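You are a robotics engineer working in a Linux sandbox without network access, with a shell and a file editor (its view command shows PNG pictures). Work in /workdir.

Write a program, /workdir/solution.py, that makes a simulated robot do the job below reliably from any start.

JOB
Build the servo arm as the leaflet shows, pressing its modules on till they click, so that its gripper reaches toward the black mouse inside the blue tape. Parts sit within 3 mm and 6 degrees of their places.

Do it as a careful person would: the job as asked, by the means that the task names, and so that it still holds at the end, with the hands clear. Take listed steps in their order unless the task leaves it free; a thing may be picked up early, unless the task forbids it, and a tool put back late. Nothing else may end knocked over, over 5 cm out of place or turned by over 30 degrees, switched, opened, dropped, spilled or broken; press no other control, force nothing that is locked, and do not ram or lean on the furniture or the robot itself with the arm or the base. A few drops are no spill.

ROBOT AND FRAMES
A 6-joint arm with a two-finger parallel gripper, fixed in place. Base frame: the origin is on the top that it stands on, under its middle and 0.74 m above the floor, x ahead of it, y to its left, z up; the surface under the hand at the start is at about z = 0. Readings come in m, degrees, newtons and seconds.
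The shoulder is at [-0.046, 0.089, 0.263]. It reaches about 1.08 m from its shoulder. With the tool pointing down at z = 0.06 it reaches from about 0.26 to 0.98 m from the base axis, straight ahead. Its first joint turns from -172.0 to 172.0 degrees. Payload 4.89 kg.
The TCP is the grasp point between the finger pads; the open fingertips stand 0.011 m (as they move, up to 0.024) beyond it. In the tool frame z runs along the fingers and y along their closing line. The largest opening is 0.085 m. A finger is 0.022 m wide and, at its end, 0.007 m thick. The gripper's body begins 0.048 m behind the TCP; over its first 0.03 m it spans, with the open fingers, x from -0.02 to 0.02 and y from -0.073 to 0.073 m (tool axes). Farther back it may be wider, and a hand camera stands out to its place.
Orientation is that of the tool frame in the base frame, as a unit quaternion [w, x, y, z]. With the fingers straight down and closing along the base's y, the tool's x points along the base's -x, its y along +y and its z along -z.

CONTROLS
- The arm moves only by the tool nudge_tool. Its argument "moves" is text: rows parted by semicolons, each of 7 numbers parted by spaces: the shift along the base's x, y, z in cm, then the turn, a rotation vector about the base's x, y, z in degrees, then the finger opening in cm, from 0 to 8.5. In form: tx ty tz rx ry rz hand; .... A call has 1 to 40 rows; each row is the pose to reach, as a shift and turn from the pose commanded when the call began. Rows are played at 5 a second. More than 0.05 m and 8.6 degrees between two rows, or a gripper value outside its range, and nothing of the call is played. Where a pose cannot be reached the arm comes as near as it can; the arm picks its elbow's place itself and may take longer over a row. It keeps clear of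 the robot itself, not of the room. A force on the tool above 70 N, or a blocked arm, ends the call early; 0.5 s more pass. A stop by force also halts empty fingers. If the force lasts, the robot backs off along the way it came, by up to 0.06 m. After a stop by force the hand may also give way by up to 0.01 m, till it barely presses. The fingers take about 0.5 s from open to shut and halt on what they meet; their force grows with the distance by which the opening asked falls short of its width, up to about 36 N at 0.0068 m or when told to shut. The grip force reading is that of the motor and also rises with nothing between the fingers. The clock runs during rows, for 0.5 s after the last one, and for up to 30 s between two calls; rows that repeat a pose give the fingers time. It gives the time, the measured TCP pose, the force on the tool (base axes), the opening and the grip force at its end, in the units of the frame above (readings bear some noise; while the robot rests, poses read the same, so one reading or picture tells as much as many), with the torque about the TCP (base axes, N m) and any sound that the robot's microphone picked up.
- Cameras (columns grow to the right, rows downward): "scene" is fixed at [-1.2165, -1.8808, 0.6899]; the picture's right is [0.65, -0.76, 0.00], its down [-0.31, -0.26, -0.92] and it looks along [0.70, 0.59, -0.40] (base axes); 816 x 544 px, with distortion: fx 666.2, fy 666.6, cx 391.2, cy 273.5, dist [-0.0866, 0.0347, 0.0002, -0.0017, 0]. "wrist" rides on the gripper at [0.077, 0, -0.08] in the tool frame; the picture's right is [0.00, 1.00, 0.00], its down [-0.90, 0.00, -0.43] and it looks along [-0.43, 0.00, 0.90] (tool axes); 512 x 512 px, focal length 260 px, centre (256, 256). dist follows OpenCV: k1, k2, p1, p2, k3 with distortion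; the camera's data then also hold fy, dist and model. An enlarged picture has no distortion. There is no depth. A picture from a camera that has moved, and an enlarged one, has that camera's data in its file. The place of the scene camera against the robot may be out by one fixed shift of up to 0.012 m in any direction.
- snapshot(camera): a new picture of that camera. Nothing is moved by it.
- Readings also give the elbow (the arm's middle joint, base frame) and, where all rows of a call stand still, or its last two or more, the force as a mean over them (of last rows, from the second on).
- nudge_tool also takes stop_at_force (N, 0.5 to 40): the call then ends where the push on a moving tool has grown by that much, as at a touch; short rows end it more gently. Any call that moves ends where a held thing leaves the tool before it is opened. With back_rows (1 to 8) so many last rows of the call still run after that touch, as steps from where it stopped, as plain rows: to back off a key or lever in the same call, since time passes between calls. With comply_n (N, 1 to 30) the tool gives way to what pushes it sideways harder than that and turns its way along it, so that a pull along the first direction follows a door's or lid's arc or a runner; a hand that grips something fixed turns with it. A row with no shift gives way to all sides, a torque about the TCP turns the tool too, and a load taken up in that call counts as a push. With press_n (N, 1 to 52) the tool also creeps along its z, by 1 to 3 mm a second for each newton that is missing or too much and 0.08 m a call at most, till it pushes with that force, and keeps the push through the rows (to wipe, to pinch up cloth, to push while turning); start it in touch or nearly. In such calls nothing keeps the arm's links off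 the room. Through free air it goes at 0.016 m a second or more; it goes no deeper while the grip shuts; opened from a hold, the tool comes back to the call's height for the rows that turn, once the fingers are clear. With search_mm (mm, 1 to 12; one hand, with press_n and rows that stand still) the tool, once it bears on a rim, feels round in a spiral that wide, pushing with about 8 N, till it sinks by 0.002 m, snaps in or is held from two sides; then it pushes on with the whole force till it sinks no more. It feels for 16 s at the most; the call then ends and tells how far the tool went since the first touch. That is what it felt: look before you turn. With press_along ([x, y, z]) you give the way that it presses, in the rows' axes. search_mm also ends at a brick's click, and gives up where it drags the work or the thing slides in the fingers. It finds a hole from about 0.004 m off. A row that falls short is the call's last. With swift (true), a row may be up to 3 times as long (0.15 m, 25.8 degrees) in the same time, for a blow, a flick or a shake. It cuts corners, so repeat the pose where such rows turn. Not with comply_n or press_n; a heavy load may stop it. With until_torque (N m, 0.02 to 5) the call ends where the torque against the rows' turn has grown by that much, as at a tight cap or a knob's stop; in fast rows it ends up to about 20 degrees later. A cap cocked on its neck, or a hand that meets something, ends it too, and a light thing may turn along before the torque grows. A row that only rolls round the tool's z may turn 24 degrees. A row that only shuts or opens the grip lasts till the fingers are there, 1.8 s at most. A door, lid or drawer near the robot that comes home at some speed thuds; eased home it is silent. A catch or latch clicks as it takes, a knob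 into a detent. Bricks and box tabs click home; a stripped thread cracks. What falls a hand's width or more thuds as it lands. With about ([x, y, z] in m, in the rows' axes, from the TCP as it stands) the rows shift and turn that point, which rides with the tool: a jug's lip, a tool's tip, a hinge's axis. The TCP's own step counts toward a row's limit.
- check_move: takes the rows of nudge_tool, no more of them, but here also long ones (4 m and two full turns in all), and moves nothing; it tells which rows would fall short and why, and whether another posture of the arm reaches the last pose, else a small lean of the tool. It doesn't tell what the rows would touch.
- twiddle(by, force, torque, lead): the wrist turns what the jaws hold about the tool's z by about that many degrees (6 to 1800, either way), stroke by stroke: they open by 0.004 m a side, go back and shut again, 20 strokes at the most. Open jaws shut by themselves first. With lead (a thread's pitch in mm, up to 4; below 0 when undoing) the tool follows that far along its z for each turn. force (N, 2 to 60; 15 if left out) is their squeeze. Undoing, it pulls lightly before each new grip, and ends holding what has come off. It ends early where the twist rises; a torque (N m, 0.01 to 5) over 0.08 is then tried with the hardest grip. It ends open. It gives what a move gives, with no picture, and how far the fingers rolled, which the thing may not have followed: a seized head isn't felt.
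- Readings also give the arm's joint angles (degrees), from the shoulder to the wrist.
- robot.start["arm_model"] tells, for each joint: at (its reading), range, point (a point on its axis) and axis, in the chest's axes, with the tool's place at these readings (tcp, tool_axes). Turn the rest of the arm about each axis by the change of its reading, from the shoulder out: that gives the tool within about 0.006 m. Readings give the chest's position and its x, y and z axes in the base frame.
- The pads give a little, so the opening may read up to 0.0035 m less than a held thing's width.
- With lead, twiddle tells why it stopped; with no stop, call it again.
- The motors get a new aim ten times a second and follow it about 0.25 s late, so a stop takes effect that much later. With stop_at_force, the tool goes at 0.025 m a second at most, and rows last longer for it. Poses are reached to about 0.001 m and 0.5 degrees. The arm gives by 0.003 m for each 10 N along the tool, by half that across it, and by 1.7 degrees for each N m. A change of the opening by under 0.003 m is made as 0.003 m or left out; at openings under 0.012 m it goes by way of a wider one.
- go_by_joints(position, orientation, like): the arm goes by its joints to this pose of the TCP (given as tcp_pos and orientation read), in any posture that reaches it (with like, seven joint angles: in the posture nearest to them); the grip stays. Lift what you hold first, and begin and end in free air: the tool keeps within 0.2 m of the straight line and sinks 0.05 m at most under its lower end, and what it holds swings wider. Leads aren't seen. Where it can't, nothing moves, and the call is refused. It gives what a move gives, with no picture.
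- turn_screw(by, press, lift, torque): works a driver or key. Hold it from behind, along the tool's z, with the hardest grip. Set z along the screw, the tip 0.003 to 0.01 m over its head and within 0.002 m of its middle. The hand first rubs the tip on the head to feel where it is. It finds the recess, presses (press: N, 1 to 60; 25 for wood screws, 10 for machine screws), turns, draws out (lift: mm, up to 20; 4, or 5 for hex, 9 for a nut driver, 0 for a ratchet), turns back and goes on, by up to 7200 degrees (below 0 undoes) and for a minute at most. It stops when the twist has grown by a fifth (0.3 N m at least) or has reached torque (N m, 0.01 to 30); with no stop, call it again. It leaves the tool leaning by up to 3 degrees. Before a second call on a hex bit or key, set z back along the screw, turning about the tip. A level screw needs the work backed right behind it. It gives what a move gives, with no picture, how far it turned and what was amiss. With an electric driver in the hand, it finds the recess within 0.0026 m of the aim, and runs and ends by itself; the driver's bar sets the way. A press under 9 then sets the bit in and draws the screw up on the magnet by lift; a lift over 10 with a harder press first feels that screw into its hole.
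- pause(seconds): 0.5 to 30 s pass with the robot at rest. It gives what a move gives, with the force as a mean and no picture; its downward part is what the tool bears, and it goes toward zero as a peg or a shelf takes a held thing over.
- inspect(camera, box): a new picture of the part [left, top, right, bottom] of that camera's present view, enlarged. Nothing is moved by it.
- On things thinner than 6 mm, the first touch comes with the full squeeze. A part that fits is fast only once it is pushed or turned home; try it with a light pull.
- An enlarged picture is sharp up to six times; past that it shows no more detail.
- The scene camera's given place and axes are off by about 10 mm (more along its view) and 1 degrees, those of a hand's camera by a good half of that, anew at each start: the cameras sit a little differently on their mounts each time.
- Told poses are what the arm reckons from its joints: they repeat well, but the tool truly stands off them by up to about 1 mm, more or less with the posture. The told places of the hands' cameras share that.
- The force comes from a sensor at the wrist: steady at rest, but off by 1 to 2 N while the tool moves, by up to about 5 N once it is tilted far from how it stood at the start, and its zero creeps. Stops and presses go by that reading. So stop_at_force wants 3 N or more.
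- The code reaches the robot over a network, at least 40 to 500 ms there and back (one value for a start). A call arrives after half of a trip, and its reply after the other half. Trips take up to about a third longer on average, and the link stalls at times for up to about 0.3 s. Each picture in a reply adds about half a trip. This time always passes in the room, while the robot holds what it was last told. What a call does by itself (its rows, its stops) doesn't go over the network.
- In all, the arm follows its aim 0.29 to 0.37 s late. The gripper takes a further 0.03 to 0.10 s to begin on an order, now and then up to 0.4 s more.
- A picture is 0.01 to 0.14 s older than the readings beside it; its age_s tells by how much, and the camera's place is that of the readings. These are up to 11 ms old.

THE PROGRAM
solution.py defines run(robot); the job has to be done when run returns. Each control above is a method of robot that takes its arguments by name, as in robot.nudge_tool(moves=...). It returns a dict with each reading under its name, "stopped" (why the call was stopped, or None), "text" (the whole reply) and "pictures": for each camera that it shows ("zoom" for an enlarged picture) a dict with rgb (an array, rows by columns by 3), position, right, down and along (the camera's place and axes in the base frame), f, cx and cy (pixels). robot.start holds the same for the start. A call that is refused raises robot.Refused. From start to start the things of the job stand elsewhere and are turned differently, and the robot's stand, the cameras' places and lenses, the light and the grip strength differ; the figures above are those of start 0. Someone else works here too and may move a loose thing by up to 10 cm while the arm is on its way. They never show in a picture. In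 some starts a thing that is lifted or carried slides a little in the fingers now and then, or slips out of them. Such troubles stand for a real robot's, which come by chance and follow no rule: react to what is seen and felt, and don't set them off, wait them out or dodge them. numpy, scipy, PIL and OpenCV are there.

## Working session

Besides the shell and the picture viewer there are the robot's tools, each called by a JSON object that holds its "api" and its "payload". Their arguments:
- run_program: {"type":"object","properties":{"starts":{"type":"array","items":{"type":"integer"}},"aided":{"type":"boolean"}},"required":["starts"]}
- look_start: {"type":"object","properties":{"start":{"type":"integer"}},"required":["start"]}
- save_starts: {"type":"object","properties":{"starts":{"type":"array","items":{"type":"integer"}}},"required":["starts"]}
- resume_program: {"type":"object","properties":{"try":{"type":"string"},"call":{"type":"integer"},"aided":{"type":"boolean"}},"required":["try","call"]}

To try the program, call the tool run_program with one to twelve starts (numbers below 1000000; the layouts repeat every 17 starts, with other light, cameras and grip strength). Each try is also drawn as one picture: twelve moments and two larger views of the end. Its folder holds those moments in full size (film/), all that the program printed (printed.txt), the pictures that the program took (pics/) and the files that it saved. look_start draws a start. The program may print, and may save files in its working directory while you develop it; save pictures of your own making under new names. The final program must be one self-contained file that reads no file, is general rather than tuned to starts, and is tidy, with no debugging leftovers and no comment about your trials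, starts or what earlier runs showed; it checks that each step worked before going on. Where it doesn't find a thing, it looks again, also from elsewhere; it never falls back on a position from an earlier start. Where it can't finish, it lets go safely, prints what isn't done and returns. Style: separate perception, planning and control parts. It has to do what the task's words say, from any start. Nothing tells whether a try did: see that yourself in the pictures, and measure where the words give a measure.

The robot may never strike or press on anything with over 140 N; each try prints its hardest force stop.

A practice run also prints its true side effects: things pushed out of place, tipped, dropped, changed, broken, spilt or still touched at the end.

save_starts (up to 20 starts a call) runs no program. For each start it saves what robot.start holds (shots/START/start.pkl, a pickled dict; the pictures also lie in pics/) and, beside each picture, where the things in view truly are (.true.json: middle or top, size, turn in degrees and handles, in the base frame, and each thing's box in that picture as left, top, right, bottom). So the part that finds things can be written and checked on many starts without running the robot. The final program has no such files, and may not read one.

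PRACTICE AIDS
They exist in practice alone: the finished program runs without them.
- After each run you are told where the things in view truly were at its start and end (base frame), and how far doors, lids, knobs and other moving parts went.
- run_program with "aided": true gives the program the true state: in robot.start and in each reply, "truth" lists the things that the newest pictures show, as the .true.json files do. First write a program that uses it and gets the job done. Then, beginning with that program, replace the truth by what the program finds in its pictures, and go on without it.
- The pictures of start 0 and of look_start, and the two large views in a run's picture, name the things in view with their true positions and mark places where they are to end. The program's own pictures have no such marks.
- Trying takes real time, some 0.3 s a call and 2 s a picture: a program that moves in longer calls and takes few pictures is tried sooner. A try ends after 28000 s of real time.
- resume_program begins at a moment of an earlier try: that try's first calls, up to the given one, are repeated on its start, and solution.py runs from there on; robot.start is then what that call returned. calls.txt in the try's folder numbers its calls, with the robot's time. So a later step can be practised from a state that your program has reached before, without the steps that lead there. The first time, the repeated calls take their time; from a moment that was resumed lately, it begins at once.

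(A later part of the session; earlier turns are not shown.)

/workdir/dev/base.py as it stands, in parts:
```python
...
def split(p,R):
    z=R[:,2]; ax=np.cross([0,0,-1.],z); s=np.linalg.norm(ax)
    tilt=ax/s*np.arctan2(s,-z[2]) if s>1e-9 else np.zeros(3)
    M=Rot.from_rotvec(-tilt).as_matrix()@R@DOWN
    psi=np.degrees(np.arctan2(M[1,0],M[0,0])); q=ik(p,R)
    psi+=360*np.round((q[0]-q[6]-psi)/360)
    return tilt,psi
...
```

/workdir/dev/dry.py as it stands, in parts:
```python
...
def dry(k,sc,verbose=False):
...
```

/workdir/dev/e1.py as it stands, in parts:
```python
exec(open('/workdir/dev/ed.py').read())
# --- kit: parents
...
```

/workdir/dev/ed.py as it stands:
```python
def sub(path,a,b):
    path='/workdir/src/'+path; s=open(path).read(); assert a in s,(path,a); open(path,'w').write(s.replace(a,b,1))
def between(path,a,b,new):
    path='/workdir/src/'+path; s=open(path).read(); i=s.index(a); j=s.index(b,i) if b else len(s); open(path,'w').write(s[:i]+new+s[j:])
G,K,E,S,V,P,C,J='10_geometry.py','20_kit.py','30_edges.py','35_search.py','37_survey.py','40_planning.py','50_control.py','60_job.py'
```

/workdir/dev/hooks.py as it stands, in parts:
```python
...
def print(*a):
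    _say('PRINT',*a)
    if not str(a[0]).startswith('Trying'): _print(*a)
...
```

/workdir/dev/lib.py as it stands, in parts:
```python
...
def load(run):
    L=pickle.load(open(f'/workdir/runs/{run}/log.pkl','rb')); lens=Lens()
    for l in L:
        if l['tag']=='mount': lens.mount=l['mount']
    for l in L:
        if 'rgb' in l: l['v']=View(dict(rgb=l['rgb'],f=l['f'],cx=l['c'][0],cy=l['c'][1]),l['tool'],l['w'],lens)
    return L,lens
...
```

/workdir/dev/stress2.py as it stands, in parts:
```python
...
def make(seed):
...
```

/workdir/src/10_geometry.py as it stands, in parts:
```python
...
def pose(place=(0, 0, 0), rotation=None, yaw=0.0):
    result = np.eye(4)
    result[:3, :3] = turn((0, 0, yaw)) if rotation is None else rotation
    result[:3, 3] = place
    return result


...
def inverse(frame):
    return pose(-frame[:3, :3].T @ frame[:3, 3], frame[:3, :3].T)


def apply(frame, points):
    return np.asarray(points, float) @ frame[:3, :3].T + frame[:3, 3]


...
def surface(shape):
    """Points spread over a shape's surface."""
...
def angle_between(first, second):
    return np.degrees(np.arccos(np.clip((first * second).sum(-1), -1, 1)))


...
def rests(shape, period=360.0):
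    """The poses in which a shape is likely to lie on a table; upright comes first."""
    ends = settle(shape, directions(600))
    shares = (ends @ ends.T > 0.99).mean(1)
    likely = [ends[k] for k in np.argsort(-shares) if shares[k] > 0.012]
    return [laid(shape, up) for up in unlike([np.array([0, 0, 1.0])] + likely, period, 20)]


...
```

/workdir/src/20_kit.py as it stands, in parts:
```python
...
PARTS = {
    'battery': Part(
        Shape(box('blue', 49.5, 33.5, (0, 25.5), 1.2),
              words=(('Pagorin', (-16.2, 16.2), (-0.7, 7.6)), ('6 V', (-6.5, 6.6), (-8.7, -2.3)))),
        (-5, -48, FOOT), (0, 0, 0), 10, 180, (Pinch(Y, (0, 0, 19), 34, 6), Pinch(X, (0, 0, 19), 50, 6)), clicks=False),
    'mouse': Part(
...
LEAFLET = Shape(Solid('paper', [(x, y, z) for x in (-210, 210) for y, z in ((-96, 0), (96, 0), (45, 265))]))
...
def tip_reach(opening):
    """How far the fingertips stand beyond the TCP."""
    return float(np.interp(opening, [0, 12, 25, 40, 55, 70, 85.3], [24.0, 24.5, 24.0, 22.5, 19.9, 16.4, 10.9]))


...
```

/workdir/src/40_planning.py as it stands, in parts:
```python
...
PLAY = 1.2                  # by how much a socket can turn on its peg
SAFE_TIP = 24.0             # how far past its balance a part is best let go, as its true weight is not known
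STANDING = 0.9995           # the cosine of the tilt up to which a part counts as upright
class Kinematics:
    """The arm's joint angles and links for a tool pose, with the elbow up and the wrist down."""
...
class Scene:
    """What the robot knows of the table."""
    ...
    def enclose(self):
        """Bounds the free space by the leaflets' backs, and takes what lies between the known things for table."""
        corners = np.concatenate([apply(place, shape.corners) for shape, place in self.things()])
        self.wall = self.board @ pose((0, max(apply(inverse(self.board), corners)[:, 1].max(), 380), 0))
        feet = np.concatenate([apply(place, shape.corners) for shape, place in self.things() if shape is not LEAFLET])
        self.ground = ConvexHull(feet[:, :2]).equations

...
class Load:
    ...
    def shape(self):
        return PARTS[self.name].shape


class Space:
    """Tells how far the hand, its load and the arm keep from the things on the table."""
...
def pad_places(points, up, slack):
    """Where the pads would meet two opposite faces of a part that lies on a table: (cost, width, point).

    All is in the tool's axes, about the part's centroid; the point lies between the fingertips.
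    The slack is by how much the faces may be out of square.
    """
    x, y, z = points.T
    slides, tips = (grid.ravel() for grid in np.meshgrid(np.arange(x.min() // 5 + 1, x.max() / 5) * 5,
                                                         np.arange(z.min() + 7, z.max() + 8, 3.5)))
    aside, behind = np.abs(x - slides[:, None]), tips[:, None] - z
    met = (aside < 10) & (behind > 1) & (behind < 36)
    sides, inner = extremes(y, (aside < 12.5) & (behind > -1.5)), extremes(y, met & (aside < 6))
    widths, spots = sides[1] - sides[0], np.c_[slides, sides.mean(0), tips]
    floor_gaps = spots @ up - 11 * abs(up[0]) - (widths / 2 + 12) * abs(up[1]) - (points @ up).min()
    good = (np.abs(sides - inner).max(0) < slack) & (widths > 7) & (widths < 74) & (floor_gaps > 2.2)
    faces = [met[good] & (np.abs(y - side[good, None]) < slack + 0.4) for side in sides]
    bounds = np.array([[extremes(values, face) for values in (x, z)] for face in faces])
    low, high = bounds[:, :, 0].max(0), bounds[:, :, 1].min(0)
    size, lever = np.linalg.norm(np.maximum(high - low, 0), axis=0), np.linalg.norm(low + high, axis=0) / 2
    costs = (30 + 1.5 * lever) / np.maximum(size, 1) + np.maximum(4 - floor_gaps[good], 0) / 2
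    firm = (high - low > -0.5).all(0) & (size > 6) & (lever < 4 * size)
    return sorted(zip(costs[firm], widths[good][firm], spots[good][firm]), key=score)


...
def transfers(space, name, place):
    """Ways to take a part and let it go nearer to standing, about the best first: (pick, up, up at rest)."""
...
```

{"api": "run_program", "payload": {"starts": [2,14], "aided": true}}

```text
start 2: the program ran to its end; ended at 1218 s after 718 calls; force stops 0; side effects: none; picture: runs/064_start2/film.png
truly, at the start (base frame, m): arm battery middle [0.288, -0.382, 0.013], turned -113.0 degrees; black mouse middle [0.663, -0.21, 0.016], turned -55.0 degrees; servo controller middle [0.374, -0.022, 0.012], turned 142.0 degrees; red stop button middle [0.554, -0.119, 0.013], turned -94.0 degrees; base servo middle [0.942, -0.436, 0.024], turned -115.0 degrees; turntable middle [0.7, -0.742, 0.012], turned 93.0 degrees; shoulder servo middle [0.8, -0.545, 0.024], turned 101.0 degrees; upper arm link middle [0.742, -0.59, 0.039], turned 149.0 degrees; blue elbow servo middle [0.696, -0.526, 0.024], turned 74.0 degrees; forearm tube middle [0.919, -0.573, 0.013], turned 32.0 degrees; counterweight middle [0.527, -0.546, 0.008], turned 154.0 degrees; wrist servo middle [0.459, -0.149, 0.033], turned -79.0 degrees; small gripper middle [0.348, -0.431, 0.06], turned 91.0 degrees; white camera middle [0.494, 0.003, 0.013], turned 40.0 degrees; arm base board middle [0.583, -0.343, 0.019], turned -45.0 degrees; wooden gripper stand middle [0.332, -0.17, 0.047], turned -45.0 degrees
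truly, at the end (base frame, m): arm battery middle [0.546, -0.374, 0.029], turned -45.0 degrees; black mouse middle [0.548, -0.258, 0.03], turned -45.0 degrees; servo controller middle [0.605, -0.433, 0.029], turned -45.0 degrees; red stop button middle [0.49, -0.317, 0.03], turned -137.0 degrees; base servo middle [0.654, -0.365, 0.04], turned -45.0 degrees; turntable middle [0.661, -0.372, 0.066], turned 135.0 degrees; shoulder servo middle [0.667, -0.377, 0.091], turned -45.0 degrees; upper arm link middle [0.661, -0.372, 0.144], turned 135.0 degrees; blue elbow servo middle [0.666, -0.377, 0.197], turned -45.0 degrees; forearm tube middle [0.633, -0.344, 0.223], turned -45.0 degrees; counterweight middle [0.682, -0.393, 0.234], turned -45.0 degrees; wrist servo middle [0.565, -0.276, 0.215], turned -45.0 degrees; small gripper middle [0.549, -0.258, 0.162], turned 135.0 degrees; white camera middle [0.566, -0.275, 0.251], turned -46.0 degrees; arm base board middle [0.584, -0.343, 0.019], turned -45.0 degrees
The servo arm is built.
drops 0 slips 0 other retries 0

start 14: the program ran to its end; ended at 1700 s after 883 calls; force stops 0; side effects: none; picture: runs/064_start14/film.png
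truly, at the start (base frame, m): arm battery middle [0.386, 0.363, 0.013], turned 78.0 degrees; black mouse middle [0.371, 0.131, 0.016], turned 11.0 degrees; servo controller middle [0.298, 0.33, 0.012], turned 59.0 degrees; red stop button middle [0.443, 0.417, 0.013], turned -17.0 degrees; base servo middle [0.913, 0.376, 0.024], turned 66.0 degrees; turntable middle [0.77, 0.003, 0.012], turned 125.0 degrees; shoulder servo middle [0.939, 0.299, 0.024], turned -138.0 degrees; upper arm link middle [0.713, 0.135, 0.039], turned -50.0 degrees; blue elbow servo middle [1.012, 0.141, 0.024], turned 149.0 degrees; forearm tube middle [0.641, 0.43, 0.013], turned -5.0 degrees; counterweight middle [0.851, 0.446, 0.008], turned -79.0 degrees; wrist servo middle [0.479, 0.113, 0.033], turned -20.0 degrees; small gripper middle [0.308, 0.455, 0.06], turned 30.0 degrees; white camera middle [0.366, 0.263, 0.013], turned 180.0 degrees; wooden gripper stand middle [0.305, 0.215, 0.047], turned 0.0 degrees; green terminal block middle [0.147, 0.355, 0.011], turned 0.0 degrees
truly, at the end (base frame, m): arm battery middle [0.601, 0.222, 0.029], turned 0.0 degrees; black mouse middle [0.52, 0.305, 0.03], turned 0.0 degrees; servo controller middle [0.683, 0.222, 0.029], turned 0.0 degrees; red stop button middle [0.52, 0.222, 0.03], turned 2.0 degrees; base servo middle [0.67, 0.305, 0.04], turned 0.0 degrees; turntable middle [0.68, 0.305, 0.066], turned -180.0 degrees; shoulder servo middle [0.688, 0.305, 0.091], turned 0.0 degrees; upper arm link middle [0.68, 0.305, 0.144], turned 0.0 degrees; blue elbow servo middle [0.687, 0.305, 0.197], turned 0.0 degrees; forearm tube middle [0.641, 0.305, 0.223], turned 0.0 degrees; counterweight middle [0.71, 0.305, 0.234], turned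 0.0 degrees; wrist servo middle [0.545, 0.304, 0.215], turned 0.0 degrees; small gripper middle [0.52, 0.305, 0.162], turned 0.0 degrees; white camera middle [0.545, 0.305, 0.251], turned 0.0 degrees; arm base board middle [0.605, 0.27, 0.019], turned 0.0 degrees
The servo arm is built.
drops 0 slips 3 other retries 1
```

```bash
cd /workdir; for r in 064_start2 064_start14; do echo == $r; grep -E "TIP|MISHAP|Trying|SLIP|hardest|plan_remedy|SHORT|end cpu" runs/$r/log.txt | cut -c1-260; done
```

```text
== 064_start2
[183 311s] TIP controller aim [-1. -0. -0.]
[198 336s] TIPPED controller [401. -18.  31.] tilt 90 up [-1.  0. -0.] TRUE [401. -18.  30.] tilt 90
[198 336s]    plan_remedy controller w 46 lean 30/48 tip 12 room 9.0 from [401. -18.  31.] tilt 90 up [-1.  0. -0.] to [401. -21.  12.] tilt 0 up [ 0. -0.  1.] (1.0s)
[255 434s] TIP base servo aim [-0.96 -0.    0.27]
[255 434s] TIPPED base servo [ 941. -437.   24.] tilt 0 up [-0.  0.  1.] TRUE [ 942. -436.   24.] tilt 0
[255 434s]    plan_remedy base servo w 53 lean 15/15 tip 0 room 9.0 from [ 941. -437.   24.] tilt 0 up [-0.  0.  1.] to [ 823. -387.   24.] tilt 0 up [0. 0. 1.] (0.2s)
[295 494s] TIP turntable aim [ 0.  0. -1.]
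[333 559s] TIPPED turntable [ 620. -641.   12.] tilt 180 up [ 0.  0. -1.] TRUE [ 621. -640.   12.] tilt 180
[333 559s]    plan_remedy turntable w 56 lean 38/53 tip 0 room 9.0 from [ 620. -641.   12.] tilt 180 up [ 0.  0. -1.] to [ 611. -627.   29.] tilt 90 up [-0.96 -0.29  0.  ] (2.4s)
[348 588s]    plan_remedy turntable w 56 lean 37/30 tip 23 room 9.0 from [ 612. -629.   28.] tilt 90 up [-0.96 -0.29  0.  ] to [ 604. -628.   12.] tilt 0 up [0. 0. 1.] (0.6s)
[371 624s]    plan_remedy turntable w 56 lean 0/0 tip 0 room 9.0 from [ 605. -632.   11.] tilt 0 up [0. 0. 1.] to [ 611. -627.   12.] tilt 0 up [0. 0. 1.] (0.4s)
[413 698s] TIP shoulder servo aim [ 0.99  0.   -0.16]
[448 750s] TIPPED shoulder servo [ 795. -468.   21.] tilt 99 up [ 0.99  0.   -0.16] TRUE [ 796. -467.   20.] tilt 99
[448 750s]    plan_remedy shoulder servo w 42 lean 37/62 tip 0 room 9.0 from [ 795. -468.   21.] tilt 99 up [ 0.99  0.   -0.16] to [ 639. -627.   25.] tilt 0 up [0. 0. 1.] (0.8s)
[488 828s]    plan_remedy forearm w 12 lean 23/23 tip 0 room 9.0 from [ 918. -574.   13.] tilt 0 up [-0. -0.  1.] to [ 823. -415.   13.] tilt 0 up [0. 0. 1.] (2.4s)
[550 929s] TIP forearm aim [-0.  1. -0.]
[565 958s] TIPPED forearm [ 810. -430.   15.] tilt 90 up [0. 1. 0.] TRUE [ 810. -429.   14.] tilt 90
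[565 958s]    plan_remedy forearm w 24 lean 45/45 tip 0 room 7.3 from [ 810. -430.   15.] tilt 90 up [0. 1. 0.] to [ 866. -429.   13.] tilt 0 up [0. 0. 1.] (2.6s)
[718 1218s] end cpu 249
== 064_start14
[139 226s] TIP controller aim [ 1. -0. -0.]
[154 253s] TIPPED controller [285. 330.  30.] tilt 90 up [ 1. -0.  0.] TRUE [285. 330.  30.] tilt 90
[154 253s]    plan_remedy controller w 46 lean 37/35 tip 17 room 9.0 from [285. 330.  30.] tilt 90 up [ 1. -0.  0.] to [281. 332.  12.] tilt 0 up [-0. -0.  1.] (0.9s)
[209 351s] TIP base servo aim [-0.  1.  0.]
[232 384s] TIPPED base servo [824. 353.  10.] tilt 90 up [-0.  1.  0.] TRUE [824. 353.  10.] tilt 90
[232 384s]    plan_remedy base servo w 53 lean 30/60 tip 0 room 9.0 from [824. 353.  10.] tilt 90 up [-0.  1.  0.] to [825. 349.  24.] tilt 0 up [0. 0. 1.] (0.3s)
[265 456s] TIP turntable aim [ 0.  0. -1.]
[303 524s] TIPPED turntable [766.  16.  11.] tilt 180 up [ 0.  0. -1.] TRUE [766.  16.  12.] tilt 180
[303 524s]    plan_remedy turntable w 56 lean 37/52 tip 0 room 9.0 from [766.  16.  11.] tilt 180 up [ 0.  0. -1.] to [764.   9.  28.] tilt 90 up [ 0.29  0.96 -0.  ] (2.1s)
[318 555s]    plan_remedy turntable w 56 lean 38/53 tip 0 room 9.0 from [764.  10.  28.] tilt 90 up [ 0.29  0.96 -0.  ] to [764.   9.  12.] tilt 0 up [0. 0. 1.] (0.9s)
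[359 627s] TIP shoulder servo aim [-0. -1.  0.]
[374 651s] TIPPED shoulder servo [865. 269.  21.] tilt 90 up [-0. -1.  0.] TRUE [865. 269.  21.] tilt 90
[374 651s]    plan_remedy shoulder servo w 41 lean 37/53 tip 0 room 9.0 from [865. 269.  21.] tilt 90 up [-0. -1.  0.] to [865. 269.  24.] tilt 0 up [0. 0. 1.] (0.8s)
[415 722s]    plan_remedy elbow servo w 42 lean 15/15 tip 0 room 9.0 from [1012.  140.   24.] tilt 0 up [ 0. -0.  1.] to [904. 109.  24.] tilt 0 up [0. 0. 1.] (0.8s)
[430 746s]    plan_remedy forearm w 12 lean 0/0 tip 0 room 9.0 from [641. 429.  13.] tilt 0 up [0. 0. 1.] to [825. 349.  13.] tilt 0 up [0. 0. 1.] (1.6s)
[502 880s]       SHORT [-0.45  0.15 -3.05] [0. 0. 0.] F [ 0.5  0.8 -0.8]
[503 881s] TIP forearm aim [-0.  1. -0.]
[538 947s] TIPPED forearm [820. 306.  14.] tilt 90 up [-0.  1.  0.] TRUE [820. 306.  14.] tilt 90
[538 947s]    plan_remedy forearm w 12 lean 17/39 tip 36 room 9.0 from [820. 306.  14.] tilt 90 up [-0.  1.  0.] to [855. 204.  13.] tilt 0 up [-0. -0.  1.] (2.4s)
[546 992s] SLIP forearm [824.3 295.3  61.2]
[546 992s] PRINT Trying again: the part slipped out of the fingers.
[582 1099s]    plan_remedy forearm w 12 lean 17/39 tip 36 room 9.0 from [820. 303.  14.] tilt 90 up [-0.  1.  0.] to [869. 199.  13.] tilt 0 up [-0. -0.  1.] (0.5s)
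[590 1114s] SLIP forearm [823.4 291.9  60.9]
[590 1114s] PRINT Trying again: the part slipped out of the fingers.
[626 1217s]    plan_remedy forearm w 12 lean 21/43 tip 33 room 9.0 from [820. 302.  14.] tilt 90 up [-0.  1.  0.] to [868. 198.  13.] tilt 0 up [-0. -0.  1.] (0.6s)
[771 1481s] SLIP camera [462.3 291.6 313.7]
[771 1481s] PRINT Trying again: the part slipped out of the fingers.
[807 1554s]    plan_remedy camera w 24 lean 0/0 tip 0 room 9.0 from [449. 287.  13.] tilt 0 up [0. 0. 1.] to [385. 309.  13.] tilt 0 up [0. 0. 1.] (1.1s)
[818 1572s] PRINT Trying again: the camera has moved far in the fingers.
[883 1700s] end cpu 524
```

```bash
cd /workdir; awk '/TIPPED forearm/{f=1} f' runs/064_start14/log.txt | cut -c1-240 | head -150; sed -n 1,170p src/20_kit.py | grep -n -i -A12 "forearm"
```

```text
[538 947s] TIPPED forearm [820. 306.  14.] tilt 90 up [-0.  1.  0.] TRUE [820. 306.  14.] tilt 90
[538 947s] advance forearm
[538 947s]    plan_remedy forearm w 12 lean 17/39 tip 36 room 9.0 from [820. 306.  14.] tilt 90 up [-0.  1.  0.] to [855. 204.  13.] tilt 0 up [-0. -0.  1.] (2.4s)
[541 984s]    examine forearm 0.83 [-0.38 -0.38  0.06] [ 0.01 -0.    0.04] (0.3s)
[546 992s] SLIP forearm [824.3 295.3  61.2]
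[546 992s] PRINT Trying again: the part slipped out of the fingers.
[546 992s] recover
[549 995s] search forearm
[558 1008s]    far_apart forearm 0.77 [820. 303.  14.] tilt 90 up [-0.  1.  0.]; 0.48 [869. 205.  14.] tilt 90 up [-0.  1.  0.] TRUE [820. 303.  14.] tilt 90 (0.0s)
[570 1049s]    study forearm 0.75 [820. 303.  14.] tilt 90 up [-0.  1.  0.] 4 views TRUE [820. 303.  14.] tilt 90 (31.0s)
[570 1049s] review
[576 1088s]    examine battery 1.09 [0.58 0.49 0.12] [ 0.   -0.   -0.03] (0.4s)
[576 1088s]    fit_mate [0.93 0.81] [0.48 0.54 0.13] [ 0.   -0.   -0.02] (0.6s)
[582 1099s]    examine mouse 0.82 [0.68 0.61 0.16] [ 0.01  0.   -0.03] (1.0s)
[582 1099s]    fit_mate [0.99 0.95] [0.53 0.67 0.13] [-0.01 -0.    0.03] (0.8s)
[582 1099s] advance forearm
[582 1099s]    plan_remedy forearm w 12 lean 17/39 tip 36 room 9.0 from [820. 303.  14.] tilt 90 up [-0.  1.  0.] to [869. 199.  13.] tilt 0 up [-0. -0.  1.] (0.5s)
[585 1106s]    examine forearm 0.72 [-0.24 -0.26  0.05] [-0.01 -0.   -0.02] (0.4s)
[590 1114s] SLIP forearm [823.4 291.9  60.9]
[590 1114s] PRINT Trying again: the part slipped out of the fingers.
[590 1114s] recover
[593 1117s] search forearm
[602 1125s]    far_apart forearm 0.78 [820. 302.  14.] tilt 90 up [-0.  1.  0.]; 0.49 [873. 207.  14.] tilt 90 up [-0.  1.  0.]; 0.45 [757. 442.  14.] tilt 90 up [ 0. -1. -0.] TRUE [820. 302.  14.] tilt 90 (0.0s)
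[614 1166s]    study forearm 0.75 [820. 302.  14.] tilt 90 up [-0.  1.  0.] 4 views TRUE [820. 302.  14.] tilt 90 (30.9s)
[614 1166s] review
[620 1206s]    examine battery 1.09 [0.73 0.31 0.08] [ 0.    0.   -0.01] (0.5s)
[620 1206s]    fit_mate [0.93 0.81] [0.64 0.4  0.1 ] [ 0.   -0.   -0.02] (0.7s)
[626 1217s]    examine mouse 0.81 [0.82 0.78 0.12] [ 0.    0.   -0.06] (1.2s)
[626 1217s]    fit_mate [1.   0.93] [0.63 0.76 0.12] [-0.01  0.    0.01] (1.3s)
[626 1217s] advance forearm
[626 1217s]    plan_remedy forearm w 12 lean 21/43 tip 33 room 9.0 from [820. 302.  14.] tilt 90 up [-0.  1.  0.] to [868. 198.  13.] tilt 0 up [-0. -0.  1.] (0.6s)
[629 1224s]    examine forearm 0.71 [-0.03 -0.31  0.25] [-0.   -0.01 -0.04] (0.4s)
[634 1232s] put_down
[640 1244s] search forearm
[650 1260s]    far_apart forearm 0.83 [863. 209.  13.] tilt 0 up [-0. -0.  1.]; 0.50 [766. 161.  12.] tilt 0 up [-0. -0.  1.] TRUE [863. 209.  13.] tilt 0 (0.0s)
[650 1260s] advance forearm
[654 1288s]    examine forearm 0.79 [ 0.16 -0.11  0.38] [-0.    0.01 -0.03] (0.3s)
[662 1302s]    slide_in_hand [-0.5   0.04  0.13] [0.01 1.59 0.13] (0.1s)
[662 1302s]    fit_mate [0.84] [1.   0.73 0.02] [-0.  0. -0.] (0.3s)
[664 1307s]       {'stop_at_force': 6} h 15.8 [-0.32 -0.14] F [ 0.2  0.4 -0.9] Tz -0.06 w 27.9 []
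[665 1310s]       {'stop_at_force': 5} h 1.0 [-0.02  0.06] F [-0.1  0.   0. ] Tz -0.07 w 27.9 ['stopped in row 13: touch']
[666 1312s]       {'press_n': 12} h -0.2 [0.48 0.26] F [-2.4 -0.7 12. ] Tz -0.06 w 27.9 []
[667 1314s]       {'press_n': 18} h -1.3 [ 0.78 -0.14] F [-3.3 -0.4 16. ] Tz -0.04 w 27.9 ['heard: snap']
[675 1325s] advance counterweight
[678 1329s]    examine counterweight 0.96 [ 0.17 -0.12  0.04] [-0.   0.  -0.4] (0.3s)
[686 1341s]    fit_mate [0.95] [ 0.44  0.64 -0.02] [0.   0.   0.01] (0.8s)
[687 1344s]       {'stop_at_force': 6} h 16.3 [0.49 0.06] F [ 0.3  0.6 -0.8] Tz -0.06 w 27.9 []
[688 1348s]       {'stop_at_force': 5} h 0.9 [ 0.49 -0.34] F [0.5 0.8 3.2] Tz -0.06 w 27.9 []
[689 1349s]       {'press_n': 12} h 0.6 [ 0.89 -0.34] F [ 0.3  0.5 11.2] Tz -0.06 w 27.9 []
[690 1351s]       {'press_n': 18} h -0.5 [0.99 0.36] F [ 0.5 -0.4 17.5] Tz -0.05 w 27.9 ['heard: snap']
[699 1364s] advance wrist servo
[702 1369s]    examine wrist servo 0.94 [ 0.26 -0.15  0.04] [ 0.   -0.01  0.15] (0.4s)
[713 1383s]    fit_mate [0.82] [0.   0.52 0.01] [-0. -0. -0.] (0.2s)
[714 1386s]       {'stop_at_force': 6} h 15.9 [0.02 0.3 ] F [ 0.7  1.  -1.2] Tz -0.05 w 27.9 []
[715 1389s]       {'stop_at_force': 5} h -0.2 [0.32 0.5 ] F [-0.6  0.3  3.2] Tz -0.04 w 27.9 []
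[716 1391s]       {'press_n': 12} h -0.5 [-0.18  0.6 ] F [-2.9 -0.5 13. ] Tz -0.01 w 27.9 []
[717 1393s]       {'press_n': 18} h -0.9 [-0.48  0.5 ] F [-4.4 -0.5 16.8] Tz -0.03 w 27.9 []
[718 1394s]       {'press_n': 22} h -1.9 [-0.48  0.2 ] F [-6.9  0.6 20.4] Tz -0.01 w 27.9 ['heard: snap']
[727 1407s] advance gripper
[730 1411s]    examine gripper 0.90 [-0.24 -0.02  0.01] [ 0.01  0.   -0.17] (0.2s)
[741 1425s]    slide_in_hand [0.15 0.04 6.22] [0.01 0.04 0.01] (0.3s)
[741 1425s]    fit_mate [0.95] [0.29 0.72 0.02] [-0.  0. -0.] (0.5s)
[742 1428s]       {'stop_at_force': 6} h 15.9 [-0.09 -0.5 ] F [ 0.4  0.3 -0.4] Tz -0.04 w 22.8 []
[743 1430s]       {'stop_at_force': 5} h 9.0 [-0.79 -0.3 ] F [0.3 0.4 0.6] Tz -0.05 w 22.8 ['stopped in row 8: touch']
[744 1432s]       {'press_n': 10} h 1.1 [-0.89 -0.1 ] F [-5.4  0.2  7.5] Tz -0.03 w 22.8 []
[745 1434s]       {'press_n': 12} h 0.1 [-0.59 -0.2 ] F [-6.1  0.4 11.3] Tz -0.03 w 22.8 []
[746 1435s]       {'press_n': 18} h -0.9 [-0.69  0.2 ] F [-7.9 -0.1 16.6] Tz -0.05 w 22.8 []
[747 1437s]       {'press_n': 22} h -2.0 [-1.19  0.2 ] F [-9.3 -0.6 21.8] Tz -0.05 w 22.8 []
[748 1439s]       {'press_n': 26} h -3.2 [-1.39  0.4 ] F [-9.8 -1.  24.1] Tz -0.05 w 22.8 []
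[752 1445s] push_home gripper
[753 1445s]    examine gripper 0.86 [0.27 0.55 0.26] [-0.01  0.01 -0.11] (0.9s)
[756 1453s]       {'stop_at_force': 5} h 0.5 [ 0.03 -0.13] F [0.5 0.5 1.2] Tz -0.05 w 0.0 ['stopped in row 23: touch']
[757 1455s]       {'press_n': 15} h -2.0 [-0.37  0.37] F [-3.5  0.5 13.9] Tz -0.07 w 0.0 []
[758 1457s]       {'press_n': 22} h -3.4 [-1.07  0.57] F [-9.3 -0.4 21.7] Tz -0.11 w 0.0 ['heard: snap']
[761 1461s] advance camera
[764 1468s]    examine camera 0.90 [ 0.09 -0.24  0.02] [-0.   -0.    0.23] (0.5s)
[771 1481s] SLIP camera [462.3 291.6 313.7]
[771 1481s] PRINT Trying again: the part slipped out of the fingers.
[771 1481s] recover
[774 1484s] search camera
[777 1490s]    TRUTH moved camera [0.366, 0.263, 0.013] -> [0.449, 0.287, 0.013] 93.0 0
[783 1495s]    far_apart camera 0.71 [449. 287.  13.] tilt 0 up [0. 0. 1.]; 0.59 [560. 420.  12.] tilt 61 up [ 0.87 -0.    0.49] TRUE [449. 287.  13.] tilt 0 (0.0s)
[795 1521s]    study camera 0.76 [449. 287.  13.] tilt 0 up [0. 0. 1.] 4 views TRUE [449. 287.  13.] tilt 0 (13.4s)
[795 1521s] review
[801 1544s]    examine battery 1.09 [ 0.85  0.5  -0.02] [-0.    0.   -0.06] (0.5s)
[801 1544s]    fit_mate [0.9  0.82] [0.77 0.54 0.08] [ 0.   -0.   -0.04] (0.8s)
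[807 1554s]    examine mouse 0.84 [0.84 0.65 0.12] [ 0.    0.   -0.05] (1.2s)
[807 1554s]    fit_mate [0.99 0.87] [0.65 0.7  0.14] [-0.    0.    0.02] (1.3s)
[807 1554s] advance camera
[807 1554s]    plan_remedy camera w 24 lean 0/0 tip 0 room 9.0 from [449. 287.  13.] tilt 0 up [0. 0. 1.] to [385. 309.  13.] tilt 0 up [0. 0. 1.] (1.1s)
[810 1562s]    examine camera 0.84 [-0.05 -0.08  0.09] [-0.   -0.   -0.09] (0.6s)
[815 1570s] put_down
[818 1572s]    slide_in_hand None (4.2s)
[818 1572s] PRINT Trying again: the camera has moved far in the fingers.
[818 1572s] recover
[820 1579s] set_aside
[823 1586s]       {'stop_at_force': 4} h -0.2 [-0.19  0.01] F [ 0.5  0.8 -0.6] Tz -0.05 w 23.9 ['stopped in row 20: touch']
[825 1589s] search camera
[834 1598s]    far_apart camera 0.78 [385. 310.  13.] tilt 0 up [-0.  0.  1.]; 0.42 [553. 300. 152.] tilt 90 up [-1.  0. -0.] TRUE [385. 310.  13.] tilt 0 (0.0s)
[846 1621s]    study camera 0.83 [385. 310.  13.] tilt 0 up [0. 0. 1.] 4 views TRUE [385. 310.  13.] tilt 0 (11.8s)
[846 1621s] advance camera
[849 1639s]    examine camera 0.89 [-0.02  0.02  0.03] [ 0.    0.   -0.05] (0.5s)
[857 1652s]    fit_mate [0.99] [-0.39  0.68 -0.02] [-0.   -0.   -0.07] (0.9s)
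[858 1655s]       {'stop_at_force': 6} h 15.9 [0.17 0.35] F [ 0.5  0.4 -0.8] Tz -0.06 w 23.9 []
[859 1659s]       {'stop_at_force': 5} h -0.3 [ 0.37 -0.55] F [2.2 0.8 3.1] Tz -0.04 w 23.9 []
[860 1660s]       {'press_n': 12} h -1.2 [0.27 0.55] F [-2.1 -0.1 13.3] Tz -0.05 w 23.9 []
[861 1662s]       {'press_n': 18} h -2.4 [-0.23  0.35] F [-4.5 -0.7 17.9] Tz -0.08 w 23.9 ['heard: snap']
[869 1674s] review
[875 1681s]    examine battery 1.09 [0.72 0.4  0.08] [ 0.   -0.   -0.05] (0.6s)
[875 1681s]    fit_mate [0.91 0.83] [0.63 0.49 0.08] [ 0.   -0.   -0.04] (0.9s)
[881 1692s]    examine mouse 0.84 [0.79 0.62 0.16] [ 0.    0.   -0.04] (1.1s)
[881 1692s]    fit_mate [0.99 0.95] [0.62 0.71 0.13] [-0.    0.    0.01] (1.3s)
[881 1692s] withdraw
[883 1700s] PRINT The servo arm is built.
[883 1700s] end cpu 524
114:    'forearm': Part(
115-        Shape(box('black', (-83, -59.2), 27.8, (0, 15)), peg(-71, 0, 12, 18, 15, 10),
116-              cylinder('metal', (0, 7.5), 6, (-59.2, 25.2), axis=0, sides=16),
117-              box('black', (25.2, 83), 27.8, (0, 15)), peg(69, 0, 12, 12, 15, 10)),
118-        (COLUMN[0] - 39, COLUMN[1], FOOT + 195), (39, 0, 0), 10, 360, (Pinch(Y, (39, 0, 8), 28, 5.5),),
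119-        'elbow servo', round_piece=(X, 12)),
120-    'counterweight': Part(
121-        Shape(box('shaded steel', 28, 28, (0, 15.6)), box('steel', 28, 28, (15.6, 15.7)), socket(0, 0, 14.3),
122-              words=(('90', (-7.9, 0.8), (-2, 3.5)), ('g', (3.8, 7.9), (-3.7, 2.3)))),
123:        (COLUMN[0] + 30, COLUMN[1], FOOT + 210), (0, 0, 0), 10, 90, (Pinch(Y, (0, 0, 9), 28, 6.5),), 'forearm'),
124-    'wrist servo': Part(
125-        Shape(box('black', (13, 37), 27.8, (43, 56)), box('black', (-11, 13), 27.8, (48, 56)),
126-              peg(3, 0, 8, 8, 56, 9.5), box('black', 19.8, 33.8, (4.5, 47), 0.6),
127-              box('metal', (-37, 9), 23.6, (0, 4)), peg(-25, 0, 12, 18, 4, 10)),
128:        (-60, COLUMN[1], FOOT + 167), (25, 0, 43), 10, 360, (Pinch(Y, (25, 0, 50), 28, 5),), 'forearm'),
129-    'gripper': Part(
130-        Shape(box('black', 22, 28, (85, 98)), box('blue', 12.3, 23, (98, 119), 0.6), *gripper_jaw(1), *gripper_jaw(-1)),
131-        (-85, COLUMN[1], FOOT + 86), (0, 0, 85), 10, 180, (Pinch(Y, (0, 0, 111), 23, 7.5),), 'wrist servo'),
132-    'camera': Part(
133-        Shape(box('white', (-6, 12), 24, (0, 25.7)), cylinder('black', (0, 17.3), 6.7, (-12, -6), axis=0, sides=16),
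134-              socket(3, 0, 10.3)),
135-        (-60.8, COLUMN[1], FOOT + 223), (3, 0, 0), 9.5, 360, (Pinch(Y, (3, 0, 14), 24, 8),), 'wrist servo'),
136-}
137-
138-BOARD = Shape(
139-    box('wood', 280, 170, (DECK - 12, DECK), 0.5), cylinder('black', COLUMN, 42, (DECK, DECK + 23.3)),
140-    *[box('tape', x, y, (DECK, DECK + 0.1)) for x, y in (((-138, -32), (-4, 4)), ((-138, -32), (66, 74)),
```

```bash
cd /workdir; cat > dev/t42.py <<'E'
exec(open('/workdir/dev/lib.py').read())
L=pickle.load(open('/workdir/runs/064_start14/log.pkl','rb'))
for l in L:
    if l['tag'] in('grip','bring') and l['name']=='forearm':
        st=l['state']
        P=st['loose'].get('forearm')
        if l['tag']=='grip':
            h=inverse(l['tool'])@P
            print(l['call'],'w',round(l['w'],1),'axis pt',apply(h,(-17,0,7.5)),'dir',h[:3,0],'tip',tip_reach(l['w']), 'centroid',apply(h,PARTS['forearm'].shape.centroid))
        else: print(l['call'],'bring',apply(st['load'][2],(-17,0,7.5)))
E
python dev/t42.py; grep -n "def tip_reach" -A8 src/*.py; grep -n "def hand_boxes" -A22 src/*.py; grep -n "def surface" -A16 src/*.py; sed -n 540,550p runs/064_start14/calls.txt
```

```text
437 w 11.6 axis pt [25.01 -0.06 21.33] dir [-1.  0. -0.] tip 24.483333333333334 centroid [-0.25  0.01 20.26]
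441 bring [25.   -0.   21.39]
510 w 27.9 axis pt [40.94 -0.11 49.4 ] dir [-0.87 -0.   -0.5 ] tip 23.71 centroid [19.55 -0.13 35.94]
514 bring [40.88 -0.   49.48]
545 w 12.0 axis pt [-24.86   0.47  25.29] dir [ 0.99  0.   -0.13] tip 24.5 centroid [ 0.14  1.48 21.68]
589 w 12.0 axis pt [25.14 -0.2  24.75] dir [-0.99 -0.   -0.13] tip 24.5 centroid [ 0.13 -1.21 21.27]
633 w 12.0 axis pt [19.95 -0.43 26.96] dir [-0.97  0.   -0.26] tip 24.5 centroid [-4.38 -1.38 20.15]
637 bring [19.94 -0.   26.93]
658 w 27.9 axis pt [56.28 -0.11 18.79] dir [-1. -0. -0.] tip 23.71 centroid [31.02 -0.15 17.71]
662 bring [56.22  0.   18.73]
src/20_kit.py:156:def tip_reach(opening):
src/20_kit.py-157-    """How far the fingertips stand beyond the TCP."""
src/20_kit.py-158-    return float(np.interp(opening, [0, 12, 25, 40, 55, 70, 85.3], [24.0, 24.5, 24.0, 22.5, 19.9, 16.4, 10.9]))
src/20_kit.py-159-
src/20_kit.py-160-
src/20_kit.py-161-def hand_boxes(opening):
src/20_kit.py-162-    """The hand as boxes (low corner, high corner) in the tool's frame; the two pads come first."""
src/20_kit.py-163-    half, tip = opening / 2, tip_reach(opening)
src/20_kit.py-164-    finger = [(11, half, half + 7.5, tip - 38, tip), (8, half + 7.5, half + 14, tip - 45, tip - 5),
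src/20_kit.py:161:def hand_boxes(opening):
src/20_kit.py-162-    """The hand as boxes (low corner, high corner) in the tool's frame; the two pads come first."""
src/20_kit.py-163-    half, tip = opening / 2, tip_reach(opening)
src/20_kit.py-164-    finger = [(11, half, half + 7.5, tip - 38, tip), (8, half + 7.5, half + 14, tip - 45, tip - 5),
src/20_kit.py-165-              (20, half + 1, half + 32, tip - 60, tip - 38)]
src/20_kit.py-166-    boxes = [((-x, min(s * y0, s * y1), z0), (x, max(s * y0, s * y1), z1))
src/20_kit.py-167-             for x, y0, y1, z0, z1 in finger for s in (-1, 1)]
src/20_kit.py-168-    links = max(68, half + 32)
src/20_kit.py-169-    body, camera = ((-57, -40, -160), (40, 40, -70)), ((35, -22, -135), (108, 22, -68))
src/20_kit.py-170-    return np.array(boxes + [((-20, -links, -95), (20, links, tip - 60)), body, camera], float)
src/10_geometry.py:204:def surface(shape):
src/10_geometry.py-205-    """Points spread over a shape's surface."""
src/10_geometry.py-206-    spacing = float(np.clip(shape.radius / 16, 3.5, 14))
src/10_geometry.py-207-    clouds = []
src/10_geometry.py-208-    for solid in shape.solids:
src/10_geometry.py-209-        for first, second in solid.edges:
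src/10_geometry.py-210-            clouds.append(np.linspace(first, second, 2 + int(np.linalg.norm(second - first) / spacing)))
src/10_geometry.py-211-        lines = [np.linspace(a, b, 2 + int((b - a) / spacing)) for a, b in zip(solid.low, solid.high)]
src/10_geometry.py-212-        grid = np.stack(np.meshgrid(*lines), -1).reshape(-1, 3)
src/10_geometry.py-213-        gaps = solid.gap(grid)
src/10_geometry.py-214-        clouds.append(grid[(gaps < 0.01) & (gaps > -0.9 * spacing)])
src/10_geometry.py-215-    cloud = np.concatenate(clouds)
src/10_geometry.py-216-    return cloud[np.unique(np.round(cloud / (spacing / 2)), axis=0, return_index=True)[1]]
src/10_geometry.py-217-
src/10_geometry.py-218-
src/10_geometry.py-219-def directions(count):
src/10_geometry.py-220-    """Unit vectors spread evenly over the sphere."""
540 984.1 s nudge_tool
541 984.2 s inspect
542 986.1 s nudge_tool
543 988.6 s nudge_tool
544 990.3 s nudge_tool
545 990.4 s inspect
546 991.8 s nudge_tool
547 992.9 s nudge_tool
548 993.0 s check_move
549 994.9 s nudge_tool
550 995.0 s check_move
```

```bash
cd /workdir; cat > dev/depth.py <<'E'
exec(open('/workdir/dev/stress2.py').read().split("if __name__")[0])
def depth(load):
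    p=apply(load.hold,surface(load.shape)); t=tip_reach(load.width)
    out=[]
    for s in (-1,1):
        m=(abs(p[:,0])<10)&(p[:,2]<t)&(p[:,2]>t-36)&(abs(s*p[:,1]-load.width/2)<0.75)
        out.append(t-p[m,2].min() if m.any() else -1)
    return min(out)
if sys.argv[1]=='rest':
  s=pickle.load(open('/workdir/shots/8004/start.pkl','rb')); K=Kinematics(s)
  for name,part in PARTS.items():
    for r in rests(part.shape,max(part.period,90)):
        sc=Scene(table=0.0,board=pose((605,370,0))); sc.loose[name]=pose((650,0,0),yaw=33)@r
        sc.fixtures=[(LEAFLET,pose((605,679,0)))]; sc.enclose()
        o=next(transfers(Space(K,sc,name),name,sc.loose[name]),None)
        if o is None: print(name,r[2,:3],'NONE'); continue
        pick,up,end=o; h=pick.load.hold
        print(f'{name:15s}',r[2,:3],'w %.0f'%pick.load.width,'lean %.0f/%.0f'%(angle_between(pick.tool[:3,2],-np.array(Z)),angle_between(h[:3,:3]@up,-np.array(Z))),'end',end,'tip %.0f'%angle_between(up,end),'depth %.1f'%depth(pick.load),flush=True)
else:
  _pr=plan_remedy
  def plan_remedy(k,sc,n):
    r=_pr(k,sc,n)
    if r: print('  ',n,'w %.0f depth %.1f'%(r[0].load.width,depth(r[0].load)),flush=True)
    return r
  for seed in range(1000,1020):
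    k,sc,r=make(seed); dry(k,sc)
E
(python dev/depth.py moves > dev/depth_m0.txt 2>&1 &); python dev/depth.py rest > dev/depth_r0.txt 2>&1; cat dev/depth_r0.txt; sleep 30; sort -t' ' -k1,1 dev/depth_m0.txt | awk '{print $NF, $0}' | sort -n | head -30; wc -l dev/depth_m0.txt
```

```text
Traceback (most recent call last):
  File "/workdir/dev/depth.py", line 1, in <module>
    exec(open('/workdir/dev/stress2.py').read().split("if __name__")[0])
    ~~~~^^^^^^^^^^^^^^^^^^^^^^^^^^^^^^^^^^^^^^^^^^^^^^^^^^^^^^^^^^^^^^^^
  File "<string>", line 1
    exec(open('/workdir/dev/dry.py').read().split("
                                                  ^
SyntaxError: unterminated string literal (detected at line 1)
<module>   File "/workdir/dev/depth.py", line 1, in <module>
^                                                   ^
__name__")[0])     exec(open('/workdir/dev/stress2.py').read().split("if __name__")[0])
exec(open('/workdir/dev/dry.py').read().split("     exec(open('/workdir/dev/dry.py').read().split("
last): Traceback (most recent call last):
~~~~^^^^^^^^^^^^^^^^^^^^^^^^^^^^^^^^^^^^^^^^^^^^^^^^^^^^^^^^^^^^^^^^     ~~~~^^^^^^^^^^^^^^^^^^^^^^^^^^^^^^^^^^^^^^^^^^^^^^^^^^^^^^^^^^^^^^^^
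1   File "<string>", line 1
1) SyntaxError: unterminated string literal (detected at line 1)
8 dev/depth_m0.txt
```

```bash
cd /workdir; sed -i '1s/.*/exec(open("\/workdir\/dev\/stress2.py").read().rsplit("if __name__",1)[0])/' dev/depth.py
(python dev/depth.py moves > dev/depth_m0.txt 2>&1 &); python dev/depth.py rest > dev/depth_r0.txt 2>&1; cat dev/depth_r0.txt; sleep 60; awk '{print $NF, $0}' dev/depth_m0.txt | sort -n | head -30; wc -l dev/depth_m0.txt
```

```text
battery         [0. 0. 1.] w 50 lean 0/0 end [0. 0. 1.] tip 0 depth 19.8
battery         [-0. -0. -1.] w 34 lean 52/38 end [-1. -0.  0.] tip 0 depth 29.5
battery         [ 0. -1. -0.] w 50 lean 53/38 end [0. 0. 1.] tip 0 depth 20.0
battery         [1. 0. 0.] w 34 lean 37/53 end [0. 0. 1.] tip 0 depth 26.0
mouse           [0. 0. 1.] w 50 lean 0/0 end [0. 0. 1.] tip 0 depth 5.5
mouse           [ 0.1  0.  -1. ] w 52 lean 60/57 end [0. 0. 1.] tip 57 depth 19.9
stop button     [0. 0. 1.] w 30 lean 0/0 end [0. 0. 1.] tip 0 depth 9.2
stop button     [ 0. -0. -1.] w 30 lean 30/60 end [-0.88 -0.47  0.  ] tip 0 depth 14.5
stop button     [ 0.29 -0.96  0.  ] w 30 lean 30/60 end [0. 0. 1.] tip 0 depth 7.1
stop button     [0.29 0.96 0.  ] w 30 lean 30/60 end [0. 0. 1.] tip 0 depth 7.1
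stop button     [-0.63  0.77 -0.  ] w 30 lean 30/38 end [0. 0. 1.] tip 22 depth 7.9
controller      [0. 0. 1.] w 46 lean 0/0 end [0. 0. 1.] tip 0 depth 6.5
controller      [ 0.13 -0.   -0.99] w 46 lean 45/38 end [ 1. -0.  0.] tip 0 depth 24.4
controller      [ 0. -1. -0.] w 60 lean 38/35 end [0. 0. 1.] tip 18 depth 22.5
controller      [-0.  1.  0.] w 60 lean 30/60 end [0. 0. 1.] tip 0 depth 15.2
controller      [-1. -0. -0.] w 46 lean 30/48 end [0. 0. 1.] tip 12 depth 22.8
controller      [ 1. -0. -0.] w 46 lean 38/35 end [0. 0. 1.] tip 17 depth 26.3
controller      [-0.   -0.94 -0.35] w 60 lean 7/13 end [ 0. -1. -0.] tip 0 depth 35.6
base servo      [0. 0. 1.] w 20 lean 0/0 end [0. 0. 1.] tip 0 depth 30.5
base servo      [ 0. -1.  0.] w 53 lean 30/60 end [0. 0. 1.] tip 0 depth 12.2
base servo      [-0.  1.  0.] w 53 lean 30/60 end [0. 0. 1.] tip 0 depth 12.2
base servo      [ 0.4  -0.   -0.92] w 20 lean 45/37 end [ 0.96 -0.    0.27] tip 0 depth 35.7
base servo      [-0.96 -0.    0.27] w 20 lean 37/37 end [0. 0. 1.] tip 0 depth 31.5
base servo      [ 0.96 -0.    0.27] w 20 lean 45/29 end [0. 0. 1.] tip 0 depth 31.6
base servo      [-0.84  0.   -0.55] w 20 lean 30/19 end [-0.96 -0.    0.27] tip 0 depth 35.9
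turntable       [0. 0. 1.] w 56 lean 0/0 end [0. 0. 1.] tip 0 depth 7.5
turntable       [ 0.  0. -1.] w 56 lean 38/53 end [-0.96 -0.29  0.  ] tip 0 depth 16.7
shoulder servo  [0. 0. 1.] w 42 lean 0/0 end [0. 0. 1.] tip 0 depth 25.0
shoulder servo  [ 0.99  0.   -0.16] w 42 lean 60/39 end [0. 0. 1.] tip 0 depth 27.9
shoulder servo  [-0. -1.  0.] w 41 lean 37/53 end [0. 0. 1.] tip 0 depth 21.8
shoulder servo  [0. 1. 0.] w 41 lean 37/53 end [0. 0. 1.] tip 0 depth 21.8
shoulder servo  [-0.54 -0.   -0.84] w 42 lean 60/46 end [-0.66 -0.    0.75] tip 0 depth 21.6
shoulder servo  [-0.66 -0.    0.75] w 42 lean 23/19 end [0. 0. 1.] tip 0 depth 30.0
shoulder servo  [-1.  0. -0.] w 42 lean 53/38 end [0. 0. 1.] tip 0 depth 34.3
upper arm link  [0. 0. 1.] w 32 lean 0/0 end [0. 0. 1.] tip 0 depth 34.5
upper arm link  [ 1.  0. -0.] w 32 lean 60/30 end [0. 0. 1.] tip 0 depth 35.3
upper arm link  [-0. -1. -0.] w 24 lean 45/45 end [0. 0. 1.] tip 0 depth 27.9
elbow servo     [0. 0. 1.] w 42 lean 0/0 end [0. 0. 1.] tip 0 depth 25.0
elbow servo     [ 0.99  0.   -0.16] w 42 lean 60/39 end [0. 0. 1.] tip 0 depth 27.9
elbow servo     [-0. -1.  0.] w 41 lean 37/53 end [0. 0. 1.] tip 0 depth 21.8
elbow servo     [0. 1. 0.] w 41 lean 37/53 end [0. 0. 1.] tip 0 depth 21.8
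elbow servo     [-0.54 -0.   -0.84] w 42 lean 60/46 end [-0.66 -0.    0.75] tip 0 depth 21.6
elbow servo     [-0.66 -0.    0.75] w 42 lean 23/19 end [0. 0. 1.] tip 0 depth 30.0
elbow servo     [-1.  0. -0.] w 42 lean 53/38 end [0. 0. 1.] tip 0 depth 34.3
forearm         [0. 0. 1.] w 12 lean 0/0 end [0. 0. 1.] tip 0 depth 5.8
forearm         [-0.  1. -0.] w 12 lean 15/39 end [0. 0. 1.] tip 36 depth 2.9
forearm         [ 0. -1.  0.] w 12 lean 15/45 end [0. 0. 1.] tip 31 depth 2.9
forearm         [ 0. -0. -1.] w 12 lean 60/61 end [0. 0. 1.] tip 59 depth 22.1
forearm         [ 0.   -0.87 -0.49] w 12 lean 29/0 end [ 0. -1. -0.] tip 0 depth 5.9
forearm         [-0.    0.87 -0.49] w 12 lean 29/0 end [0. 1. 0.] tip 0 depth 5.9
counterweight   [0. 0. 1.] w 28 lean 0/0 end [0. 0. 1.] tip 0 depth 10.5
counterweight   [ 0. -0. -1.] w 28 lean 37/52 end [ 1. -0. -0.] tip 0 depth 10.5
counterweight   [-0.  1. -0.] w 28 lean 60/30 end [0. 0. 1.] tip 0 depth 10.5
wrist servo     [0. 0. 1.] w 34 lean 0/0 end [0. 0. 1.] tip 0 depth 34.0
wrist servo     [-0.  1.  0.] w 20 lean 45/45 end [0. 0. 1.] tip 0 depth 22.0
wrist servo     [-0. -1.  0.] w 20 lean 45/45 end [0. 0. 1.] tip 0 depth 22.0
wrist servo     [-0.84  0.    0.54] w 34 lean 30/27 end [0. 0. 1.] tip 0 depth 33.4
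wrist servo     [ 0.89  0.   -0.45] w 34 lean 60/48 end [0. 0. 1.] tip 13 depth 21.1
wrist servo     [-0.29 -0.   -0.96] w 34 lean 67/39 end [-0.84  0.    0.54] tip 0 depth 23.3
gripper         [0. 0. 1.] w 33 lean 0/0 end [0. 0. 1.] tip 0 depth 29.5
gripper         [ 1.   -0.    0.03] w 33 lean 53/36 end [0. 0. 1.] tip 0 depth 21.7
gripper         [-0.    0.98 -0.18] w 22 lean 52/48 end [0. 0. 1.] tip 0 depth 30.2
camera          [0. 0. 1.] w 24 lean 0/0 end [0. 0. 1.] tip 0 depth 21.0
camera          [-1.  0. -0.] w 24 lean 30/60 end [0. 0. 1.] tip 0 depth 9.7
camera          [0. 1. 0.] w 24 lean 30/60 end [0. 0. 1.] tip 0 depth 9.6
camera          [-0. -1.  0.] w 24 lean 30/60 end [0. 0. 1.] tip 0 depth 9.6
camera          [ 0. -0. -1.] w 24 lean 37/53 end [1. 0. 0.] tip 0 depth 14.0
camera          [ 0.87 -0.    0.49] w 24 lean 22/38 end [0. 0. 1.] tip 0 depth 21.0
camera          [ 1. -0.  0.] w 24 lean 30/60 end [0. 0. 1.] tip 0 depth 17.5
5.5    mouse w 50 depth 5.5
5.8    controller w 60 depth 5.8
5.8    forearm w 12 depth 5.8
5.8    forearm w 12 depth 5.8
5.8    forearm w 12 depth 5.8
5.8    forearm w 12 depth 5.8
5.8    forearm w 12 depth 5.8
5.9    forearm w 12 depth 5.9
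6.2    elbow servo w 12 depth 6.2
6.2    forearm w 12 depth 6.2
6.2    forearm w 12 depth 6.2
6.2    turntable w 12 depth 6.2
6.3    elbow servo w 45 depth 6.3
6.4    elbow servo w 12 depth 6.4
6.6    elbow servo w 18 depth 6.6
6.6    shoulder servo w 18 depth 6.6
6.7    forearm w 12 depth 6.7
7.1    turntable w 56 depth 7.1
7.1    turntable w 56 depth 7.1
7.3    shoulder servo w 45 depth 7.3
7.4    turntable w 56 depth 7.4
7.5    controller w 46 depth 7.5
7.5    controller w 46 depth 7.5
7.7    turntable w 56 depth 7.7
8.5    base servo w 53 depth 8.5
8.5    base servo w 53 depth 8.5
8.7    controller w 46 depth 8.7
8.7    controller w 46 depth 8.7
9.2    stop button w 30 depth 9.2
9.3    stop button w 30 depth 9.3
72 dev/depth_m0.txt
```

```bash
cd /workdir; cat > /tmp/e.py <<'E'
exec(open('/workdir/dev/ed.py').read())
sub(P,"""    costs = (30 + 1.5 * lever) / np.maximum(size, 1) + np.maximum(4 - floor_gaps[good], 0) / 2
""","""    costs = (30 + 1.5 * lever) / np.maximum(size, 1) + np.maximum(4 - floor_gaps[good], 0) / 2
    costs += 1.5 * np.maximum(FIRM_DEPTH - (tips[good] - low[1]), 0)
""")
sub(P,"""SAFE_TIP = 24.0 ""","""FIRM_DEPTH = 5.5            # how far the pads should reach over a face, so that it is not squeezed out
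SAFE_TIP = 24.0 """)
E
python /tmp/e.py; (python dev/depth.py moves > dev/depth_m1.txt 2>&1 &); python dev/depth.py rest > dev/depth_r1.txt 2>&1; diff dev/depth_r0.txt dev/depth_r1.txt; sleep 45; diff dev/depth_m0.txt dev/depth_m1.txt
```

```text
46,47c46,47
< forearm         [-0.  1. -0.] w 12 lean 15/39 end [0. 0. 1.] tip 36 depth 2.9
< forearm         [ 0. -1.  0.] w 12 lean 15/45 end [0. 0. 1.] tip 31 depth 2.9
---
> forearm         [-0.  1. -0.] w 12 lean 15/41 end [0. 0. 1.] tip 34 depth 6.4
> forearm         [ 0. -1.  0.] w 12 lean 15/44 end [0. 0. 1.] tip 32 depth 6.4
65,80d64
<    base servo w 53 depth 9.7
<    turntable w 12 depth 6.2
<    shoulder servo w 42 depth 29.4
<    elbow servo w 41 depth 11.4
<    forearm w 12 depth 5.8
<    controller w 46 depth 8.7
<    forearm w 28 depth 9.8
<    counterweight w 28 depth 10.5
<    elbow servo w 45 depth 7.3
<    forearm w 12 depth 6.4
<    counterweight w 28 depth 10.5
<    upper arm link w 32 depth 35.9
<    counterweight w 28 depth 9.7
<    upper arm link w 32 depth 35.9
<    elbow servo w 42 depth 31.6
<    forearm w 12 depth 5.7
```

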